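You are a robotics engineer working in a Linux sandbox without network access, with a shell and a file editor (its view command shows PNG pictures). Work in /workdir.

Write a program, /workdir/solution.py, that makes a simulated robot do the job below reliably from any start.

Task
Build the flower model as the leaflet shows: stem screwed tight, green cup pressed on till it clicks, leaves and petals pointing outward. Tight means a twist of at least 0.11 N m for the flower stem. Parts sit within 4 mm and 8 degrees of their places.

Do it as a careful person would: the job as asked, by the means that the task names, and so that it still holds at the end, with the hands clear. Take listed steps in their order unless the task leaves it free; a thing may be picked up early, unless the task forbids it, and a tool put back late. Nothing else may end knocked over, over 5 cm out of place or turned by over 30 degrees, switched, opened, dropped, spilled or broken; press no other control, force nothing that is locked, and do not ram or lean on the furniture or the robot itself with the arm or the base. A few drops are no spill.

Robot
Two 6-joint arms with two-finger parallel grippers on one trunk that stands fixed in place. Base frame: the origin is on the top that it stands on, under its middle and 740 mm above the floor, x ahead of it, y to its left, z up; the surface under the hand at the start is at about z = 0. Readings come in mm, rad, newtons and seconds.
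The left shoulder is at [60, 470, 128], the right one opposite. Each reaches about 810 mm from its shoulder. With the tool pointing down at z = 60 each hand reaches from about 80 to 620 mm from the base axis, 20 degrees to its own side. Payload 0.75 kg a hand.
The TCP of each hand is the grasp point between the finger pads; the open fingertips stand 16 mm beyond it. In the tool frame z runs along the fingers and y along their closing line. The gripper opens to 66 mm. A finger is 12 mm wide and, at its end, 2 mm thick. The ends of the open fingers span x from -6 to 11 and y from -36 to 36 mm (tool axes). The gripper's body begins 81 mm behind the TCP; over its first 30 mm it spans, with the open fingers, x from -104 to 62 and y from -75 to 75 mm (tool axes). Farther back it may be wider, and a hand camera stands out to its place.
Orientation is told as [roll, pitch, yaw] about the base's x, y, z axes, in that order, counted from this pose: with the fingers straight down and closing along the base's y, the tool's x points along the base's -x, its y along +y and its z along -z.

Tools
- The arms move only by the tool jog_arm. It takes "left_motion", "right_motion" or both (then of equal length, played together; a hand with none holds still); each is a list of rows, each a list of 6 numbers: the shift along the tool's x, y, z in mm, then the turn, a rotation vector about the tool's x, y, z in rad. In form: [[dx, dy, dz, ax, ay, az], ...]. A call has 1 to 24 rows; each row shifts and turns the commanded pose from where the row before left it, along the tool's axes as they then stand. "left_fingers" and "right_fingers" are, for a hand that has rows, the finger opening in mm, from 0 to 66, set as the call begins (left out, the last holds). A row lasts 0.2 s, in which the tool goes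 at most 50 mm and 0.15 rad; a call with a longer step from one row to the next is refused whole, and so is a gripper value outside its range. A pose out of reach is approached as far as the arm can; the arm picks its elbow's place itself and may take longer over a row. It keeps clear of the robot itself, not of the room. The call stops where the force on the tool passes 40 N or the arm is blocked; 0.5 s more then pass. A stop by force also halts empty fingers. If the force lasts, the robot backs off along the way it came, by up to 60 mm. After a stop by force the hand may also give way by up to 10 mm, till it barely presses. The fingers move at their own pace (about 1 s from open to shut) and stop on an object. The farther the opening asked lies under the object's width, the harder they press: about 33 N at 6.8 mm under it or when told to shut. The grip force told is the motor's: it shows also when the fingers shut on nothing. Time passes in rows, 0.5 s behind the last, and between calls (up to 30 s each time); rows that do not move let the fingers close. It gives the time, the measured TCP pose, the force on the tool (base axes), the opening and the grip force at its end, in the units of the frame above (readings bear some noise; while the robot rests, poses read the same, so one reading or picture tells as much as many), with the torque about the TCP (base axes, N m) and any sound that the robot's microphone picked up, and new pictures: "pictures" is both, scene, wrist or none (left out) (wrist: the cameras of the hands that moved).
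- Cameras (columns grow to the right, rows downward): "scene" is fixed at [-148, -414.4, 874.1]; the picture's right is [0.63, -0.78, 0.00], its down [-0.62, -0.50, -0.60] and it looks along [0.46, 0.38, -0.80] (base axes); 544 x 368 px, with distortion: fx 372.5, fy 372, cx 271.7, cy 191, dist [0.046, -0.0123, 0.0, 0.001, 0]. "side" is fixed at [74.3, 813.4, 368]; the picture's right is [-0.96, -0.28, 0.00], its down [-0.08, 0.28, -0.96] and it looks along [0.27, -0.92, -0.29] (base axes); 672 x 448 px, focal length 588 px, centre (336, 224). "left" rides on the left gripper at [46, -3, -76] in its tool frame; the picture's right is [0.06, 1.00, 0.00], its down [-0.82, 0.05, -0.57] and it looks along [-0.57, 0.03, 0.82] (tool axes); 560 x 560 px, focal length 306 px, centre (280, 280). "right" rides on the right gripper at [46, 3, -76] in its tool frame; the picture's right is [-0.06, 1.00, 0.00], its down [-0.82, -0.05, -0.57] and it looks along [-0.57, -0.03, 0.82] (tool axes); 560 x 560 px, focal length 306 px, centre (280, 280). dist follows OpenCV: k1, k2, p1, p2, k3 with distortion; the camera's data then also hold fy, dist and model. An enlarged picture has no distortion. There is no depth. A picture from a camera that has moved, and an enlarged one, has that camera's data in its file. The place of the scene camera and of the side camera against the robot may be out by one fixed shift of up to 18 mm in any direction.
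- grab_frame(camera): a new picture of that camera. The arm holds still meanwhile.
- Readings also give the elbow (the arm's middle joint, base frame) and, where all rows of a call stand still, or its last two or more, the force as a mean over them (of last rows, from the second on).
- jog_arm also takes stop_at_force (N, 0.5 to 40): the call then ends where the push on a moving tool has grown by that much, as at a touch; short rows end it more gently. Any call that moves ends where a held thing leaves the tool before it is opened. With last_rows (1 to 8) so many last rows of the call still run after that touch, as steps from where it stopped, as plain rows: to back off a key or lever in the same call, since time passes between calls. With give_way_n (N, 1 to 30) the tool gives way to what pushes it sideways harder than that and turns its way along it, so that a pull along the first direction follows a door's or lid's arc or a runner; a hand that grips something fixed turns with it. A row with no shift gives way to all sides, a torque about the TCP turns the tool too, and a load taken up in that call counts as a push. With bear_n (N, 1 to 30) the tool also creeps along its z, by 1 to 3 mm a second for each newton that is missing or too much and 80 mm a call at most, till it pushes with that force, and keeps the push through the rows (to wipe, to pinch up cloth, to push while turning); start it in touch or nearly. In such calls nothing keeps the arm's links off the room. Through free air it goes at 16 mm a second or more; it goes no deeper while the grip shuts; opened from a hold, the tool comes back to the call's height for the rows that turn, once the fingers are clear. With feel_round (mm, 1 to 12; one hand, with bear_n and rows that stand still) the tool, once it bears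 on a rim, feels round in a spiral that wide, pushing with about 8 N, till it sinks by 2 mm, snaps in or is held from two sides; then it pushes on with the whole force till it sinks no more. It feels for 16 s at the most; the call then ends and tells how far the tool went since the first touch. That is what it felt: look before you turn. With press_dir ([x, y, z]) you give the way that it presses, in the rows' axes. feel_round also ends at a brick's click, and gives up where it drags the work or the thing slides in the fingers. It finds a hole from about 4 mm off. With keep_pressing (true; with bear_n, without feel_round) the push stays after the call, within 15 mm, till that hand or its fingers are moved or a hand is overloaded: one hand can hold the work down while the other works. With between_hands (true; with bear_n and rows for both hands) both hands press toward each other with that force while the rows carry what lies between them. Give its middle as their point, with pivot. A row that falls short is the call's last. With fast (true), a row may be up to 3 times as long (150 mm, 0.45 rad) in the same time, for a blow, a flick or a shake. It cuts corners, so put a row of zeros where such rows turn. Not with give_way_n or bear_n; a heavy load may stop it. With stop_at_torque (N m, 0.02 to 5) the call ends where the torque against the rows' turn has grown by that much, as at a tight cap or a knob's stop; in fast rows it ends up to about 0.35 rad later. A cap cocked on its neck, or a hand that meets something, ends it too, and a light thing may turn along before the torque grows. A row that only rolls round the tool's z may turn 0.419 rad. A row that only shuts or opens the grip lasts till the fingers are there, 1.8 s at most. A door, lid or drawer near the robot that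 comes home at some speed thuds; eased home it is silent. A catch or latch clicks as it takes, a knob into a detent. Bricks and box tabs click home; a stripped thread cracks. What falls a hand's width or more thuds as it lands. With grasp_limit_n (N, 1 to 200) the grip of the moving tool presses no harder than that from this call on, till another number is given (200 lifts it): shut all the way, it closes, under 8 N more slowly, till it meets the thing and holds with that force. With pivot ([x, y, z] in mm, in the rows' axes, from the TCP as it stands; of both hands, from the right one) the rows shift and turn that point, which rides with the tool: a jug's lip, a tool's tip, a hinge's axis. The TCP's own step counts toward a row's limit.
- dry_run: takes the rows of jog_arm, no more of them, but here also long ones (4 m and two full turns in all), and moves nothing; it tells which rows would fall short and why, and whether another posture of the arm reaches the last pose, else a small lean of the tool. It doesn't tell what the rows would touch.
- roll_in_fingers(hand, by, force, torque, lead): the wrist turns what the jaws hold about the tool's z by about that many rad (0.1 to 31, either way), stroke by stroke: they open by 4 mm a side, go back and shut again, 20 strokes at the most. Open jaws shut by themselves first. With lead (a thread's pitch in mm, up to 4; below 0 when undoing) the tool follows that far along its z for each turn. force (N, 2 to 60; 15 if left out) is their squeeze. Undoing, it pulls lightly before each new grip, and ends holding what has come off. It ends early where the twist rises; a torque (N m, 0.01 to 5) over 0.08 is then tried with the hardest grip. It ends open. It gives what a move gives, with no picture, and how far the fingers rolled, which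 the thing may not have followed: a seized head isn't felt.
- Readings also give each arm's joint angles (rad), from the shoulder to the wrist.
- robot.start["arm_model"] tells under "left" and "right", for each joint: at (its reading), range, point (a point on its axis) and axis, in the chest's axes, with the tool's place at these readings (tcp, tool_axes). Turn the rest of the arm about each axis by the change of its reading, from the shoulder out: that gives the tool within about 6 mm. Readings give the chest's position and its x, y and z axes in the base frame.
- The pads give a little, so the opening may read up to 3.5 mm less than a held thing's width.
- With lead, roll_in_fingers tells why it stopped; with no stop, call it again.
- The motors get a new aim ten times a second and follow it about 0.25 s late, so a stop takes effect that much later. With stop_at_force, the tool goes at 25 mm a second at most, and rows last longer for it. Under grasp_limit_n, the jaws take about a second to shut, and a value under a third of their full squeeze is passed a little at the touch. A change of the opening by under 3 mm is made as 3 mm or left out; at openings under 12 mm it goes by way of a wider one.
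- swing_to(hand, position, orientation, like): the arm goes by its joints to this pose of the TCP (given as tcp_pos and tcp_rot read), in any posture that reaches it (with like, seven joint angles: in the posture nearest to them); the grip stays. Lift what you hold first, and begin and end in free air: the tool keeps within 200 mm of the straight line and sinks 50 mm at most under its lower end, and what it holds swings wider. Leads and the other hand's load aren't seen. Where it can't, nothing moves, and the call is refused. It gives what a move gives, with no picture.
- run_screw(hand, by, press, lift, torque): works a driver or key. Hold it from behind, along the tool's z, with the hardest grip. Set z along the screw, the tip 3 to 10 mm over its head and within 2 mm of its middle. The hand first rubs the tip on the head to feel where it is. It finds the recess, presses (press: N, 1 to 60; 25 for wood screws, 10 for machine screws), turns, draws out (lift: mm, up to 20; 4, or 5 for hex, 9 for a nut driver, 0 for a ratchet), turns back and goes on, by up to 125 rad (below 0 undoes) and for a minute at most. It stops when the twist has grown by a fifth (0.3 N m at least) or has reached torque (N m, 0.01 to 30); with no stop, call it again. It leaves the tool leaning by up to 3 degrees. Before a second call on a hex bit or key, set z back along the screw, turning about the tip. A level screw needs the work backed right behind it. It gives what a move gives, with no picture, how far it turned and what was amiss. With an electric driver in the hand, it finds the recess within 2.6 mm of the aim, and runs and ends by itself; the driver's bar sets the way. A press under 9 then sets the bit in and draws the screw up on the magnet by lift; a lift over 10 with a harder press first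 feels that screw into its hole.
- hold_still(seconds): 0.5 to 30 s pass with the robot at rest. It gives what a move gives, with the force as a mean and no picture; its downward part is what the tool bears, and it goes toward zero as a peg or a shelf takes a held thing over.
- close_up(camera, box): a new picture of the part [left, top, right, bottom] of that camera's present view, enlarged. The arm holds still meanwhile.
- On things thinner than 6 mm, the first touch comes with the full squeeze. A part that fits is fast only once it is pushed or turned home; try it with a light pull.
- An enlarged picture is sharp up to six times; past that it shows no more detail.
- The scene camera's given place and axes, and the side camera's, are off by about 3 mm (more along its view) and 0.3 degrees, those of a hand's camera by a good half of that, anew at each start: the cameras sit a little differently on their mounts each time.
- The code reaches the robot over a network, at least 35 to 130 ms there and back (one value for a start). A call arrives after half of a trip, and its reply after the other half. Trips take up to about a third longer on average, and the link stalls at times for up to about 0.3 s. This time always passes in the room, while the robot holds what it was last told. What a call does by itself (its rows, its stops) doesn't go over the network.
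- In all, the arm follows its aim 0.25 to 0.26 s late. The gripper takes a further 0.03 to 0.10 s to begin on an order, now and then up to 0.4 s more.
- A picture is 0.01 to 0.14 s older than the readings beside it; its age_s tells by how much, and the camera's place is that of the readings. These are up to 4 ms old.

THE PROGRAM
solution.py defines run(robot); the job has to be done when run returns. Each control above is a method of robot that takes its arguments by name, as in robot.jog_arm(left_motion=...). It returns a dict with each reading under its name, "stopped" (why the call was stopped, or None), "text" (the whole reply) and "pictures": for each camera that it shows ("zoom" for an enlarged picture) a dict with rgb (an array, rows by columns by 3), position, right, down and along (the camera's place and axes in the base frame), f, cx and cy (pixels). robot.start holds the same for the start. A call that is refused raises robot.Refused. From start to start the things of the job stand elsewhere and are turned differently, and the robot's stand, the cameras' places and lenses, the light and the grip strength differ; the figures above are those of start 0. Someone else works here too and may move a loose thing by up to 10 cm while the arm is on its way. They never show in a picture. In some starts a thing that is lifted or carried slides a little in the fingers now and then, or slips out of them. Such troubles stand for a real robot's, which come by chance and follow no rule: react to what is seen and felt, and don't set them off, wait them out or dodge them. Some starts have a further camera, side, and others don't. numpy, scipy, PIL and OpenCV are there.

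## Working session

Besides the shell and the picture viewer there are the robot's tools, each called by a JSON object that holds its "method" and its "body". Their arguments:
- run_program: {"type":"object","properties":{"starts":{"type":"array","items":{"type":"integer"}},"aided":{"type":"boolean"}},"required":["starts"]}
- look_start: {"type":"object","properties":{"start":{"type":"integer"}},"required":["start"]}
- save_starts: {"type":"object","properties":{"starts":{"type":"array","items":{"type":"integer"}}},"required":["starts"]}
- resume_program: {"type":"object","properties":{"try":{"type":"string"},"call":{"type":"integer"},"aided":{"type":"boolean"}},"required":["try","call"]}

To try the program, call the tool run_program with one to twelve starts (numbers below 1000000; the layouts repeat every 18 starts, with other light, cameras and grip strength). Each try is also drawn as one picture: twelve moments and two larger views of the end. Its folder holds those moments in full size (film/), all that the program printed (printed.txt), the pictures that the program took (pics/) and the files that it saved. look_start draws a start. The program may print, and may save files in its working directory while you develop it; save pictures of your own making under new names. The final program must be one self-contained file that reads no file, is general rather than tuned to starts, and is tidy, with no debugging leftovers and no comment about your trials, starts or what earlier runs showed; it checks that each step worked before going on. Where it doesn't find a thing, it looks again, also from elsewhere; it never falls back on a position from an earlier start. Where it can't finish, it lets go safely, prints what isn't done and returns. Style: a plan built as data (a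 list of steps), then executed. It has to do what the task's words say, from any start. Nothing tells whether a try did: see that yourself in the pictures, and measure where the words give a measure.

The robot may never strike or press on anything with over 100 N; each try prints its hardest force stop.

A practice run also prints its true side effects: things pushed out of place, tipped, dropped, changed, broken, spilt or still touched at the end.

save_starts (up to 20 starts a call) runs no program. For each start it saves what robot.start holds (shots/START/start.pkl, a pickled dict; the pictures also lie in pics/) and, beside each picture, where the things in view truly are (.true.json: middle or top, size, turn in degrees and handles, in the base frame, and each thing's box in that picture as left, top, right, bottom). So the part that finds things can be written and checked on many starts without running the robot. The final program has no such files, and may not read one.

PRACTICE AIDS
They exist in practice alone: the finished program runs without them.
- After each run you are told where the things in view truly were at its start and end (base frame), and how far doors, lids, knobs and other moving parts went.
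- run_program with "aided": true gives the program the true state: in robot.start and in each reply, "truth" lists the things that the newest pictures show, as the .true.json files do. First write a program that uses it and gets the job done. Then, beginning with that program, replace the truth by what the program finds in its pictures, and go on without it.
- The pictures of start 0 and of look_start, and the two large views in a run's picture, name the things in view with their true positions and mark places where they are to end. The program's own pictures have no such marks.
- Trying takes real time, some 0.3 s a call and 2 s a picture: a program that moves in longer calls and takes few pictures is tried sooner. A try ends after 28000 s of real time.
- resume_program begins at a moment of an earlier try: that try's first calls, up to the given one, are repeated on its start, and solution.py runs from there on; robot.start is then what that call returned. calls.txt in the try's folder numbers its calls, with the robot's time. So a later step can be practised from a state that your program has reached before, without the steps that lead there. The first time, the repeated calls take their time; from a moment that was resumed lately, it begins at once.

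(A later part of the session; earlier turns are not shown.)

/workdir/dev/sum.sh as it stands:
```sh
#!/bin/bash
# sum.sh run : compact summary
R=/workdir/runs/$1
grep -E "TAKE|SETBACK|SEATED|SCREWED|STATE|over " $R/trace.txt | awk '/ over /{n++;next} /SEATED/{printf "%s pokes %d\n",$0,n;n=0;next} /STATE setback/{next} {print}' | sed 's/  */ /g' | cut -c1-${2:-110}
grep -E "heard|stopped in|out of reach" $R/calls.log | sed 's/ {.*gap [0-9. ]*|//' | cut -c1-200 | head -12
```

{"method": "run_program", "body": {"starts": [150,151,152,153,154,155,157,158,159,160,161,162]}}

```text
start 150: the program ran to its end; ended at 1092 s after 790 calls; force stops 0; side effects: none; picture: runs/091_start150/film.png
truly, at the start (base frame, mm): flower model base middle [224.0, 14.0, 26.0], turned 87.0 degrees; model petal middle [20.0, 270.0, 4.0], turned -89.0 degrees; model petal middle [228.0, 347.0, 13.0], turned -110.0 degrees; model petal middle [378.0, 303.0, 35.0], turned -90.0 degrees; model petal middle [249.0, 183.0, 35.0], turned -90.0 degrees; model petal middle [339.0, 183.0, 35.0], turned -90.0 degrees; model leaf middle [409.0, -322.0, 41.0], turned -90.0 degrees; model leaf middle [344.0, -322.0, 41.0], turned -90.0 degrees; model stamen middle [202.0, -176.0, 44.0], turned -90.0 degrees; model stamen middle [202.0, -218.0, 44.0], turned -90.0 degrees; model stamen middle [202.0, -260.0, 44.0], turned -90.0 degrees; model stamen middle [202.0, -302.0, 44.0], turned -90.0 degrees; model stamen middle [202.0, -344.0, 44.0], turned -90.0 degrees; model pistil middle [146.0, -268.0, 47.0], turned 33.0 degrees; flower stem middle [254.0, -211.0, 67.0], turned -90.0 degrees; sepal cup middle [348.0, -176.0, 34.0], turned -90.0 degrees
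truly, at the end (base frame, mm): flower model base middle [223.0, 13.0, 26.0], turned 87.0 degrees; model petal middle [296.0, -44.0, 184.0], turned -38.0 degrees; model petal middle [191.0, -74.0, 183.0], turned -110.0 degrees; model petal middle [299.0, 65.0, 185.0], turned 34.0 degrees; model petal middle [197.0, 101.0, 185.0], turned 106.0 degrees; model petal middle [131.0, 16.0, 184.0], turned 178.0 degrees; model leaf middle [256.0, 92.0, 50.0], turned 67.0 degrees; model leaf middle [248.0, -69.0, 50.0], turned -73.0 degrees; model stamen middle [196.0, 34.0, 194.0], turned -173.0 degrees; model stamen middle [234.0, 44.0, 195.0], turned -78.0 degrees; model stamen middle [256.0, 11.0, 194.0], turned -48.0 degrees; model stamen middle [195.0, -7.0, 194.0], turned -146.0 degrees; model stamen middle [233.0, -20.0, 194.0], turned -106.0 degrees; model pistil middle [223.0, 12.0, 213.0], turned 100.0 degrees; flower stem middle [223.0, 13.0, 91.0], turned -81.0 degrees; sepal cup middle [217.0, 9.0, 163.0], turned -56.0 degrees
The flower is built.

start 151: the program ran to its end; ended at 997 s after 753 calls; force stops 0; side effects: none; picture: runs/091_start151/film.png
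truly, at the start (base frame, mm): flower model base middle [271.0, -22.0, 26.0], turned -19.0 degrees; model petal middle [194.0, 219.0, 8.0], turned -5.0 degrees; model petal middle [345.0, 284.0, 35.0], turned -90.0 degrees; model petal middle [496.0, 319.0, 5.0], turned 106.0 degrees; model petal middle [300.0, 164.0, 35.0], turned -90.0 degrees; model petal middle [390.0, 164.0, 35.0], turned -90.0 degrees; model leaf middle [460.0, -340.0, 41.0], turned -90.0 degrees; model leaf middle [395.0, -340.0, 41.0], turned -90.0 degrees; model stamen middle [253.0, -195.0, 44.0], turned -90.0 degrees; model stamen middle [253.0, -237.0, 44.0], turned -90.0 degrees; model stamen middle [253.0, -279.0, 44.0], turned -90.0 degrees; model stamen middle [253.0, -321.0, 44.0], turned -90.0 degrees; model stamen middle [253.0, -363.0, 44.0], turned -90.0 degrees; model pistil middle [220.0, -485.0, 11.0], turned -174.0 degrees; flower stem middle [305.0, -230.0, 67.0], turned -90.0 degrees; sepal cup middle [400.0, -195.0, 34.0], turned -90.0 degrees
truly, at the end (base frame, mm): flower model base middle [271.0, -22.0, 26.0], turned -19.0 degrees; model petal middle [297.0, -110.0, 183.0], turned -74.0 degrees; model petal middle [194.0, -74.0, 183.0], turned -146.0 degrees; model petal middle [363.0, -24.0, 185.0], turned -2.0 degrees; model petal middle [302.0, 65.0, 185.0], turned 70.0 degrees; model petal middle [198.0, 35.0, 185.0], turned 142.0 degrees; model leaf middle [185.0, -23.0, 50.0], turned -180.0 degrees; model leaf middle [337.0, -76.0, 50.0], turned -39.0 degrees; model stamen middle [259.0, -54.0, 194.0], turned -49.0 degrees; model stamen middle [237.0, -21.0, 194.0], turned -94.0 degrees; model stamen middle [261.0, 10.0, 195.0], turned -58.0 degrees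; model stamen middle [298.0, -43.0, 194.0], turned -6.0 degrees; model stamen middle [299.0, -3.0, 195.0], turned -70.0 degrees; model pistil middle [271.0, -22.0, 213.0], turned 38.0 degrees; flower stem middle [271.0, -22.0, 91.0], turned -61.0 degrees; sepal cup middle [263.0, -22.0, 163.0], turned -92.0 degrees
The flower is built.

start 152: the program ran to its end; ended at 1117 s after 789 calls; force stops 0; side effects: none; picture: runs/091_start152/film.png
truly, at the start (base frame, mm): flower model base middle [338.0, 14.0, 26.0], turned -179.0 degrees; model petal middle [244.0, 300.0, 35.0], turned -90.0 degrees; model petal middle [199.0, 155.0, 8.0], turned -4.0 degrees; model petal middle [493.0, 365.0, 4.0], turned 142.0 degrees; model petal middle [284.0, 180.0, 35.0], turned -90.0 degrees; model petal middle [374.0, 180.0, 35.0], turned -90.0 degrees; model leaf middle [444.0, -324.0, 41.0], turned -90.0 degrees; model leaf middle [379.0, -324.0, 41.0], turned -90.0 degrees; model stamen middle [237.0, -179.0, 44.0], turned -90.0 degrees; model stamen middle [237.0, -221.0, 44.0], turned -90.0 degrees; model stamen middle [237.0, -263.0, 44.0], turned -90.0 degrees; model stamen middle [237.0, -305.0, 44.0], turned -90.0 degrees; model stamen middle [237.0, -347.0, 44.0], turned -90.0 degrees; model pistil middle [199.0, -183.0, 47.0], turned 52.0 degrees; flower stem middle [289.0, -214.0, 67.0], turned -90.0 degrees; sepal cup middle [384.0, -179.0, 34.0], turned -90.0 degrees
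truly, at the end (base frame, mm): flower model base middle [339.0, 13.0, 26.0], turned -179.0 degrees; model petal middle [251.0, -17.0, 183.0], turned -161.0 degrees; model petal middle [339.0, -79.0, 183.0], turned -89.0 degrees; model petal middle [426.0, -14.0, 185.0], turned -17.0 degrees; model petal middle [391.0, 88.0, 186.0], turned 55.0 degrees; model petal middle [283.0, 87.0, 185.0], turned 127.0 degrees; model leaf middle [258.0, 41.0, 50.0], turned 161.0 degrees; model leaf middle [419.0, 44.0, 50.0], turned 21.0 degrees; model stamen middle [337.0, 47.0, 195.0], turned -105.0 degrees; model stamen middle [370.0, 24.0, 195.0], turned -146.0 degrees; model stamen middle [306.0, 23.0, 194.0], turned -139.0 degrees; model stamen middle [319.0, -16.0, 194.0], turned -78.0 degrees; model stamen middle [358.0, -14.0, 194.0], turned -24.0 degrees; model pistil middle [338.0, 12.0, 213.0], turned 86.0 degrees; flower stem middle [339.0, 13.0, 91.0], turned -80.0 degrees; sepal cup middle [334.0, 7.0, 163.0], turned -35.0 degrees
The flower is built.

start 153: the program ran to its end; ended at 1082 s after 816 calls; force stops 0; side effects: none; picture: runs/091_start153/film.png
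truly, at the start (base frame, mm): flower model base middle [290.0, 113.0, 26.0], turned -91.0 degrees; model petal middle [223.0, 445.0, 7.0], turned -146.0 degrees; model petal middle [345.0, 384.0, 35.0], turned -90.0 degrees; model petal middle [430.0, 384.0, 35.0], turned -90.0 degrees; model petal middle [300.0, 264.0, 35.0], turned -90.0 degrees; model petal middle [390.0, 264.0, 35.0], turned -90.0 degrees; model leaf middle [460.0, -240.0, 41.0], turned -90.0 degrees; model leaf middle [188.0, -304.0, 3.0], turned -67.0 degrees; model stamen middle [253.0, -95.0, 44.0], turned -90.0 degrees; model stamen middle [253.0, -137.0, 44.0], turned -90.0 degrees; model stamen middle [253.0, -179.0, 44.0], turned -90.0 degrees; model stamen middle [253.0, -221.0, 44.0], turned -90.0 degrees; model stamen middle [253.0, -263.0, 44.0], turned -90.0 degrees; model pistil middle [331.0, -290.0, 47.0], turned 173.0 degrees; flower stem middle [305.0, -130.0, 67.0], turned -90.0 degrees; sepal cup middle [400.0, -95.0, 34.0], turned -90.0 degrees
truly, at the end (base frame, mm): flower model base middle [290.0, 112.0, 26.0], turned -91.0 degrees; model petal middle [315.0, 200.0, 186.0], turned 74.0 degrees; model petal middle [217.0, 55.0, 183.0], turned -142.0 degrees; model petal middle [382.0, 115.0, 185.0], turned 2.0 degrees; model petal middle [214.0, 163.0, 185.0], turned 146.0 degrees; model petal middle [322.0, 25.0, 183.0], turned -70.0 degrees; model leaf middle [260.0, 32.0, 50.0], turned -111.0 degrees; model leaf middle [262.0, 193.0, 50.0], turned 109.0 degrees; model stamen middle [317.0, 132.0, 195.0], turned -167.0 degrees; model stamen middle [281.0, 79.0, 194.0], turned -81.0 degrees; model stamen middle [279.0, 143.0, 195.0], turned -91.0 degrees; model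 stamen middle [256.0, 110.0, 194.0], turned 173.0 degrees; model stamen middle [318.0, 92.0, 194.0], turned -134.0 degrees; model pistil middle [290.0, 111.0, 213.0], turned 104.0 degrees; flower stem middle [290.0, 112.0, 91.0], turned -66.0 degrees; sepal cup middle [283.0, 112.0, 163.0], turned -88.0 degrees
put in stamen 1: the stamen is not in its seat
put in stamen 5: the stamen is not where it was
The flower is built.

start 154: the program ran to its end; ended at 1086 s after 798 calls; force stops 0; side effects: none; picture: runs/091_start154/film.png
truly, at the start (base frame, mm): flower model base middle [363.0, 15.0, 26.0], turned -19.0 degrees; model petal middle [107.0, 178.0, 4.0], turned -91.0 degrees; model petal middle [345.0, 284.0, 35.0], turned -90.0 degrees; model petal middle [497.0, 357.0, 4.0], turned 118.0 degrees; model petal middle [300.0, 164.0, 35.0], turned -90.0 degrees; model petal middle [390.0, 164.0, 35.0], turned -90.0 degrees; model leaf middle [460.0, -340.0, 41.0], turned -90.0 degrees; model leaf middle [395.0, -340.0, 41.0], turned -90.0 degrees; model stamen middle [253.0, -195.0, 44.0], turned -90.0 degrees; model stamen middle [253.0, -237.0, 44.0], turned -90.0 degrees; model stamen middle [253.0, -279.0, 44.0], turned -90.0 degrees; model stamen middle [253.0, -321.0, 44.0], turned -90.0 degrees; model stamen middle [253.0, -363.0, 44.0], turned -90.0 degrees; model pistil middle [101.0, -333.0, 11.0], turned -88.0 degrees; flower stem middle [305.0, -230.0, 67.0], turned -90.0 degrees; sepal cup middle [400.0, -195.0, 34.0], turned -90.0 degrees
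truly, at the end (base frame, mm): flower model base middle [362.0, 15.0, 26.0], turned -20.0 degrees; model petal middle [384.0, -75.0, 183.0], turned -76.0 degrees; model petal middle [283.0, -35.0, 182.0], turned -148.0 degrees; model petal middle [453.0, 8.0, 186.0], turned -4.0 degrees; model petal middle [291.0, 73.0, 184.0], turned 140.0 degrees; model petal middle [396.0, 100.0, 187.0], turned 68.0 degrees; model leaf middle [277.0, 14.0, 50.0], turned -180.0 degrees; model leaf middle [428.0, -40.0, 50.0], turned -40.0 degrees; model stamen middle [390.0, 32.0, 195.0], turned -164.0 degrees; model stamen middle [352.0, 47.0, 195.0], turned -113.0 degrees; model stamen middle [387.0, -8.0, 194.0], turned -77.0 degrees; model stamen middle [327.0, 16.0, 194.0], turned -121.0 degrees; model stamen middle [348.0, -18.0, 193.0], turned -68.0 degrees; model pistil middle [360.0, 13.0, 213.0], turned 131.0 degrees; flower stem middle [362.0, 15.0, 91.0], turned -94.0 degrees; sepal cup middle [354.0, 15.0, 163.0], turned -94.0 degrees
put in petal 3: something is in the left hand's way
The flower is built.

start 155: the program ran to its end; ended at 992 s after 746 calls; force stops 0; side effects: none; picture: runs/091_start155/film.png
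truly, at the start (base frame, mm): flower model base middle [258.0, 7.0, 26.0], turned 142.0 degrees; model petal middle [213.0, 323.0, 10.0], turned -83.0 degrees; model petal middle [320.0, 287.0, 35.0], turned -89.0 degrees; model petal middle [440.0, 357.0, 8.0], turned -52.0 degrees; model petal middle [277.0, 166.0, 35.0], turned -89.0 degrees; model petal middle [367.0, 168.0, 35.0], turned -89.0 degrees; model leaf middle [446.0, -335.0, 41.0], turned -89.0 degrees; model leaf middle [381.0, -336.0, 41.0], turned -89.0 degrees; model stamen middle [237.0, -193.0, 44.0], turned -89.0 degrees; model stamen middle [238.0, -235.0, 44.0], turned -89.0 degrees; model stamen middle [238.0, -277.0, 44.0], turned -89.0 degrees; model stamen middle [239.0, -319.0, 44.0], turned -89.0 degrees; model stamen middle [240.0, -361.0, 44.0], turned -89.0 degrees; model pistil middle [185.0, -251.0, 47.0], turned 131.0 degrees; flower stem middle [289.0, -228.0, 67.0], turned -89.0 degrees; sepal cup middle [383.0, -191.0, 34.0], turned -89.0 degrees
truly, at the end (base frame, mm): flower model base middle [258.0, 7.0, 26.0], turned 142.0 degrees; model petal middle [346.0, 31.0, 186.0], turned 16.0 degrees; model petal middle [171.0, 39.0, 183.0], turned 160.0 degrees; model petal middle [309.0, -70.0, 184.0], turned -56.0 degrees; model petal middle [262.0, 98.0, 186.0], turned 88.0 degrees; model petal middle [200.0, -66.0, 182.0], turned -128.0 degrees; model leaf middle [340.0, -20.0, 50.0], turned -18.0 degrees; model leaf middle [214.0, 80.0, 50.0], turned 122.0 degrees; model stamen middle [289.0, -6.0, 195.0], turned -31.0 degrees; model stamen middle [238.0, 34.0, 194.0], turned -90.0 degrees; model stamen middle [278.0, 32.0, 195.0], turned -67.0 degrees; model stamen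 middle [255.0, -28.0, 194.0], turned -48.0 degrees; model stamen middle [225.0, -3.0, 194.0], turned -91.0 degrees; model pistil middle [256.0, 6.0, 213.0], turned 172.0 degrees; flower stem middle [258.0, 7.0, 91.0], turned -74.0 degrees; sepal cup middle [251.0, 5.0, 163.0], turned -74.0 degrees
The flower is built.

start 157: the program ran to its end; ended at 1151 s after 744 calls; force stops 0; side effects: none; picture: runs/091_start157/film.png
truly, at the start (base frame, mm): flower model base middle [269.0, 67.0, 26.0], turned -57.0 degrees; model petal middle [128.0, 280.0, 4.0], turned -149.0 degrees; model petal middle [274.0, 429.0, 15.0], turned -137.0 degrees; model petal middle [489.0, 372.0, 8.0], turned 178.0 degrees; model petal middle [291.0, 245.0, 35.0], turned -89.0 degrees; model petal middle [381.0, 247.0, 35.0], turned -89.0 degrees; model leaf middle [459.0, -257.0, 41.0], turned -89.0 degrees; model leaf middle [394.0, -258.0, 41.0], turned -89.0 degrees; model stamen middle [249.0, -114.0, 44.0], turned -89.0 degrees; model stamen middle [250.0, -156.0, 44.0], turned -89.0 degrees; model stamen middle [251.0, -198.0, 44.0], turned -89.0 degrees; model stamen middle [251.0, -240.0, 44.0], turned -89.0 degrees; model stamen middle [252.0, -282.0, 44.0], turned -89.0 degrees; model pistil middle [196.0, -65.0, 47.0], turned -143.0 degrees; flower stem middle [302.0, -149.0, 67.0], turned -89.0 degrees; sepal cup middle [396.0, -112.0, 34.0], turned -89.0 degrees
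truly, at the end (base frame, mm): flower model base middle [268.0, 67.0, 26.0], turned -56.0 degrees; model petal middle [341.0, 12.0, 187.0], turned -39.0 degrees; model petal middle [236.0, -16.0, 190.0], turned -111.0 degrees; model petal middle [245.0, 159.0, 180.0], turned 105.0 degrees; model petal middle [177.0, 75.0, 185.0], turned 177.0 degrees; model petal middle [346.0, 120.0, 181.0], turned 33.0 degrees; model leaf middle [288.0, -16.0, 50.0], turned -76.0 degrees; model leaf middle [199.0, 118.0, 50.0], turned 144.0 degrees; model stamen middle [249.0, -115.0, 44.0], turned -89.0 degrees; model stamen middle [250.0, -156.0, 44.0], turned -89.0 degrees; model stamen middle [251.0, -198.0, 44.0], turned -89.0 degrees; model stamen middle [251.0, -240.0, 44.0], turned -89.0 degrees; model stamen middle [252.0, -282.0, 44.0], turned -89.0 degrees; model pistil middle [439.0, -52.0, 20.0], turned 151.0 degrees; flower stem middle [268.0, 67.0, 91.0], turned -72.0 degrees; sepal cup middle [262.0, 64.0, 163.0], turned -57.0 degrees
put in the pistil: the cup is not where it was
put in the pistil: the cup is not where it was
put in the pistil: the right arm was stopped: stopped in row 24 (right hand): the arm was blocked (upper arm on something outside); the commanded pose is now the measured one
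put in the pistil: the right arm was stopped: stopped in row 5 (right hand): the arm was blocked (upper arm on something outside); the commanded pose is now the measured one
put in the pistil: the pistil cannot be taken as planned
put in the pistil: the pistil cannot be taken as planned
put in the pistil: the pistil is not where it was
put in the pistil: the fingers do not get round the pistil
Not done: put in the pistil; put in stamen 1; put in stamen 2; put in stamen 3; put in stamen 4; put in stamen 5; set the cup level; check the flower

start 158: the program ran to its end; ended at 1209 s after 944 calls; force stops 0; side effects: none; picture: runs/091_start158/film.png
truly, at the start (base frame, mm): flower model base middle [354.0, 7.0, 26.0], turned -90.0 degrees; model petal middle [128.0, 319.0, 4.0], turned -95.0 degrees; model petal middle [345.0, 284.0, 35.0], turned -90.0 degrees; model petal middle [508.0, 347.0, 8.0], turned -155.0 degrees; model petal middle [300.0, 164.0, 35.0], turned -90.0 degrees; model petal middle [390.0, 164.0, 35.0], turned -90.0 degrees; model leaf middle [460.0, -340.0, 41.0], turned -90.0 degrees; model leaf middle [395.0, -340.0, 41.0], turned -90.0 degrees; model stamen middle [253.0, -195.0, 44.0], turned -90.0 degrees; model stamen middle [253.0, -237.0, 44.0], turned -90.0 degrees; model stamen middle [253.0, -279.0, 44.0], turned -90.0 degrees; model stamen middle [253.0, -321.0, 44.0], turned -90.0 degrees; model stamen middle [253.0, -363.0, 44.0], turned -90.0 degrees; model pistil middle [328.0, -386.0, 47.0], turned -83.0 degrees; flower stem middle [305.0, -230.0, 67.0], turned -90.0 degrees; sepal cup middle [400.0, -195.0, 34.0], turned -90.0 degrees
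truly, at the end (base frame, mm): flower model base middle [351.0, 2.0, 26.0], turned -90.0 degrees; model petal middle [278.0, -55.0, 184.0], turned -142.0 degrees; model petal middle [443.0, 5.0, 185.0], turned 2.0 degrees; model petal middle [382.0, -85.0, 184.0], turned -70.0 degrees; model petal middle [274.0, 54.0, 184.0], turned 146.0 degrees; model petal middle [376.0, 91.0, 185.0], turned 74.0 degrees; model leaf middle [321.0, -78.0, 50.0], turned -110.0 degrees; model leaf middle [322.0, 83.0, 50.0], turned 110.0 degrees; model stamen middle [378.0, 23.0, 194.0], turned -158.0 degrees; model stamen middle [341.0, -31.0, 194.0], turned -90.0 degrees; model stamen middle [316.0, 1.0, 194.0], turned -104.0 degrees; model stamen middle [379.0, -17.0, 194.0], turned -36.0 degrees; model stamen middle [339.0, 34.0, 194.0], turned 96.0 degrees; model pistil middle [351.0, 2.0, 213.0], turned -59.0 degrees; flower stem middle [351.0, 2.0, 91.0], turned -97.0 degrees; sepal cup middle [343.0, 2.0, 163.0], turned -88.0 degrees
stand the stem on the base: the stem does not find its hole
stand the stem on the base: the stem does not find its hole
stand the stem on the base: the fingers do not get round the stem
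The flower is built.

start 159: the program ran to its end; ended at 1070 s after 772 calls; force stops 0; side effects: none; picture: runs/091_start159/film.png
truly, at the start (base frame, mm): flower model base middle [350.0, -17.0, 26.0], turned -12.0 degrees; model petal middle [199.0, 316.0, 15.0], turned 4.0 degrees; model petal middle [330.0, 283.0, 35.0], turned -89.0 degrees; model petal middle [497.0, 357.0, 4.0], turned -72.0 degrees; model petal middle [286.0, 163.0, 35.0], turned -89.0 degrees; model petal middle [376.0, 164.0, 35.0], turned -89.0 degrees; model leaf middle [501.0, -376.0, 3.0], turned -108.0 degrees; model leaf middle [329.0, -402.0, 7.0], turned 116.0 degrees; model stamen middle [245.0, -197.0, 44.0], turned -89.0 degrees; model stamen middle [245.0, -239.0, 44.0], turned -89.0 degrees; model stamen middle [246.0, -281.0, 44.0], turned -89.0 degrees; model stamen middle [247.0, -323.0, 44.0], turned -89.0 degrees; model stamen middle [247.0, -365.0, 44.0], turned -89.0 degrees; model pistil middle [211.0, -376.0, 47.0], turned 107.0 degrees; flower stem middle [297.0, -231.0, 67.0], turned -89.0 degrees; sepal cup middle [391.0, -195.0, 34.0], turned -89.0 degrees
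truly, at the end (base frame, mm): flower model base middle [351.0, -18.0, 26.0], turned -14.0 degrees; model petal middle [443.0, -13.0, 185.0], turned 4.0 degrees; model petal middle [273.0, 30.0, 184.0], turned 148.0 degrees; model petal middle [385.0, -105.0, 183.0], turned -68.0 degrees; model petal middle [373.0, 70.0, 186.0], turned 76.0 degrees; model petal middle [280.0, -78.0, 183.0], turned -140.0 degrees; model leaf middle [422.0, -66.0, 50.0], turned -34.0 degrees; model leaf middle [266.0, -28.0, 50.0], turned -174.0 degrees; model stamen middle [377.0, 3.0, 195.0], turned -158.0 degrees; model stamen middle [317.0, -22.0, 194.0], turned -99.0 degrees; model stamen middle [380.0, -37.0, 194.0], turned -62.0 degrees; model stamen middle [338.0, 12.0, 195.0], turned 83.0 degrees; model stamen middle [342.0, -52.0, 194.0], turned -59.0 degrees; model pistil middle [350.0, -20.0, 213.0], turned -113.0 degrees; flower stem middle [351.0, -18.0, 91.0], turned -17.0 degrees; sepal cup middle [344.0, -19.0, 163.0], turned -86.0 degrees
put in petal 4: the fingers missed the petal
The flower is built.

start 160: the program ran to its end; ended at 1128 s after 853 calls; force stops 0; side effects: none; picture: runs/091_start160/film.png
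truly, at the start (base frame, mm): flower model base middle [256.0, 46.0, 26.0], turned 87.0 degrees; model petal middle [258.0, 398.0, 14.0], turned -45.0 degrees; model petal middle [345.0, 334.0, 35.0], turned -90.0 degrees; model petal middle [430.0, 334.0, 35.0], turned -90.0 degrees; model petal middle [300.0, 214.0, 35.0], turned -90.0 degrees; model petal middle [390.0, 214.0, 35.0], turned -90.0 degrees; model leaf middle [460.0, -290.0, 41.0], turned -90.0 degrees; model leaf middle [395.0, -290.0, 41.0], turned -90.0 degrees; model stamen middle [253.0, -145.0, 44.0], turned -90.0 degrees; model stamen middle [253.0, -187.0, 44.0], turned -90.0 degrees; model stamen middle [253.0, -229.0, 44.0], turned -90.0 degrees; model stamen middle [253.0, -271.0, 44.0], turned -90.0 degrees; model stamen middle [253.0, -313.0, 44.0], turned -90.0 degrees; model pistil middle [196.0, -188.0, 47.0], turned 141.0 degrees; flower stem middle [305.0, -180.0, 67.0], turned -90.0 degrees; sepal cup middle [400.0, -145.0, 34.0], turned -90.0 degrees
truly, at the end (base frame, mm): flower model base middle [257.0, 45.0, 26.0], turned 86.0 degrees; model petal middle [327.0, -16.0, 184.0], turned -42.0 degrees; model petal middle [166.0, 54.0, 186.0], turned 175.0 degrees; model petal middle [221.0, -39.0, 186.0], turned -113.0 degrees; model petal middle [237.0, 135.0, 184.0], turned 103.0 degrees; model petal middle [337.0, 92.0, 183.0], turned 31.0 degrees; model leaf middle [280.0, -37.0, 50.0], turned -74.0 degrees; model leaf middle [291.0, 123.0, 50.0], turned 66.0 degrees; model stamen middle [271.0, 77.0, 194.0], turned 97.0 degrees; model stamen middle [228.0, 28.0, 195.0], turned -86.0 degrees; model stamen middle [291.0, 42.0, 194.0], turned -117.0 degrees; model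 stamen middle [232.0, 68.0, 195.0], turned -124.0 degrees; model stamen middle [265.0, 12.0, 195.0], turned -69.0 degrees; model pistil middle [258.0, 46.0, 213.0], turned 169.0 degrees; flower stem middle [257.0, 45.0, 91.0], turned -101.0 degrees; sepal cup middle [251.0, 41.0, 163.0], turned -59.0 degrees
The flower is built.

start 161: the program ran to its end; ended at 1099 s after 818 calls; force stops 0; side effects: none; picture: runs/091_start161/film.png
truly, at the start (base frame, mm): flower model base middle [263.0, 36.0, 26.0], turned -171.0 degrees; model petal middle [203.0, 389.0, 11.0], turned -54.0 degrees; model petal middle [328.0, 335.0, 35.0], turned -89.0 degrees; model petal middle [523.0, 321.0, 4.0], turned 113.0 degrees; model petal middle [286.0, 214.0, 35.0], turned -89.0 degrees; model petal middle [376.0, 216.0, 35.0], turned -89.0 degrees; model leaf middle [523.0, -363.0, 3.0], turned 29.0 degrees; model leaf middle [393.0, -288.0, 41.0], turned -89.0 degrees; model stamen middle [248.0, -146.0, 44.0], turned -89.0 degrees; model stamen middle [249.0, -188.0, 44.0], turned -89.0 degrees; model stamen middle [250.0, -230.0, 44.0], turned -89.0 degrees; model stamen middle [251.0, -272.0, 44.0], turned -89.0 degrees; model stamen middle [252.0, -314.0, 44.0], turned -89.0 degrees; model pistil middle [325.0, -347.0, 47.0], turned -175.0 degrees; flower stem middle [301.0, -180.0, 67.0], turned -89.0 degrees; sepal cup middle [394.0, -142.0, 34.0], turned -89.0 degrees
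truly, at the end (base frame, mm): flower model base middle [263.0, 36.0, 26.0], turned -171.0 degrees; model petal middle [197.0, 100.0, 184.0], turned 135.0 degrees; model petal middle [304.0, 117.0, 188.0], turned 63.0 degrees; model petal middle [277.0, -56.0, 183.0], turned -81.0 degrees; model petal middle [353.0, 21.0, 186.0], turned -9.0 degrees; model petal middle [180.0, -7.0, 181.0], turned -153.0 degrees; model leaf middle [338.0, 77.0, 50.0], turned 29.0 degrees; model leaf middle [179.0, 52.0, 50.0], turned 169.0 degrees; model stamen middle [256.0, 68.0, 195.0], turned 114.0 degrees; model stamen middle [292.0, 50.0, 196.0], turned 80.0 degrees; model stamen middle [286.0, 11.0, 194.0], turned -45.0 degrees; model stamen middle [246.0, 5.0, 193.0], turned -42.0 degrees; model stamen middle [228.0, 40.0, 194.0], turned -144.0 degrees; model pistil middle [261.0, 34.0, 213.0], turned -114.0 degrees; flower stem middle [263.0, 36.0, 91.0], turned -68.0 degrees; sepal cup middle [255.0, 37.0, 163.0], turned -99.0 degrees
The flower is built.

start 162: the program ran to its end; ended at 1045 s after 782 calls; force stops 0; side effects: none; picture: runs/091_start162/film.png
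truly, at the start (base frame, mm): flower model base middle [338.0, -11.0, 26.0], turned 87.0 degrees; model petal middle [213.0, 347.0, 5.0], turned 25.0 degrees; model petal middle [345.0, 284.0, 35.0], turned -90.0 degrees; model petal middle [430.0, 284.0, 35.0], turned -90.0 degrees; model petal middle [300.0, 164.0, 35.0], turned -90.0 degrees; model petal middle [390.0, 164.0, 35.0], turned -90.0 degrees; model leaf middle [460.0, -340.0, 41.0], turned -90.0 degrees; model leaf middle [341.0, -431.0, 3.0], turned -166.0 degrees; model stamen middle [253.0, -195.0, 44.0], turned -90.0 degrees; model stamen middle [253.0, -237.0, 44.0], turned -90.0 degrees; model stamen middle [253.0, -279.0, 44.0], turned -90.0 degrees; model stamen middle [253.0, -321.0, 44.0], turned -90.0 degrees; model stamen middle [253.0, -363.0, 44.0], turned -90.0 degrees; model pistil middle [278.0, -137.0, 47.0], turned 37.0 degrees; flower stem middle [305.0, -230.0, 67.0], turned -90.0 degrees; sepal cup middle [400.0, -195.0, 34.0], turned -90.0 degrees
truly, at the end (base frame, mm): flower model base middle [338.0, -11.0, 26.0], turned 87.0 degrees; model petal middle [246.0, -8.0, 184.0], turned 178.0 degrees; model petal middle [306.0, -98.0, 184.0], turned -110.0 degrees; model petal middle [411.0, -68.0, 184.0], turned -38.0 degrees; model petal middle [415.0, 40.0, 185.0], turned 34.0 degrees; model petal middle [312.0, 77.0, 184.0], turned 106.0 degrees; model leaf middle [363.0, -93.0, 50.0], turned -73.0 degrees; model leaf middle [371.0, 68.0, 50.0], turned 67.0 degrees; model stamen middle [349.0, 21.0, 194.0], turned -126.0 degrees; model stamen middle [372.0, -13.0, 194.0], turned -134.0 degrees; model stamen middle [347.0, -44.0, 194.0], turned -58.0 degrees; model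 stamen middle [311.0, 9.0, 194.0], turned -137.0 degrees; model stamen middle [310.0, -31.0, 194.0], turned -70.0 degrees; model pistil middle [338.0, -12.0, 213.0], turned 174.0 degrees; flower stem middle [338.0, -11.0, 91.0], turned -78.0 degrees; sepal cup middle [332.0, -15.0, 163.0], turned -56.0 degrees
The flower is built.
```

```bash
cd /workdir; ls; wc -l src/*; bash dev/sum.sh 091 2>&1 | head -80
```

```text
build.py
dev
mont.py
pics
runs
shots
solution.py
src
start0
v
    99 src/a_geom.py
   114 src/b_shape.py
   152 src/c_parts.py
   242 src/d_vision.py
   268 src/e_arm.py
    89 src/f_find.py
   279 src/g_room.py
   117 src/h_choose.py
   238 src/i_survey.py
   226 src/j_handle.py
   368 src/k_build.py
    46 src/l_plan.py
  2238 total
grep: /workdir/runs/091/trace.txt: No such file or directory
grep: /workdir/runs/091/calls.log: No such file or directory
```

```bash
cd /workdir; cat runs/091_start157/printed.txt | head -80; wc -l runs/091_start157/trace.txt
```

```text
put in the pistil: the cup is not where it was
put in the pistil: the cup is not where it was
put in the pistil: the right arm was stopped: stopped in row 24 (right hand): the arm was blocked (upper arm on something outside); the commanded pose is now the measured one
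put in the pistil: the right arm was stopped: stopped in row 5 (right hand): the arm was blocked (upper arm on something outside); the commanded pose is now the measured one
put in the pistil: the pistil cannot be taken as planned
put in the pistil: the pistil cannot be taken as planned
put in the pistil: the pistil is not where it was
put in the pistil: the fingers do not get round the pistil
Not done: put in the pistil; put in stamen 1; put in stamen 2; put in stamen 3; put in stamen 4; put in stamen 5; set the cup level; check the flower
399 runs/091_start157/trace.txt
```

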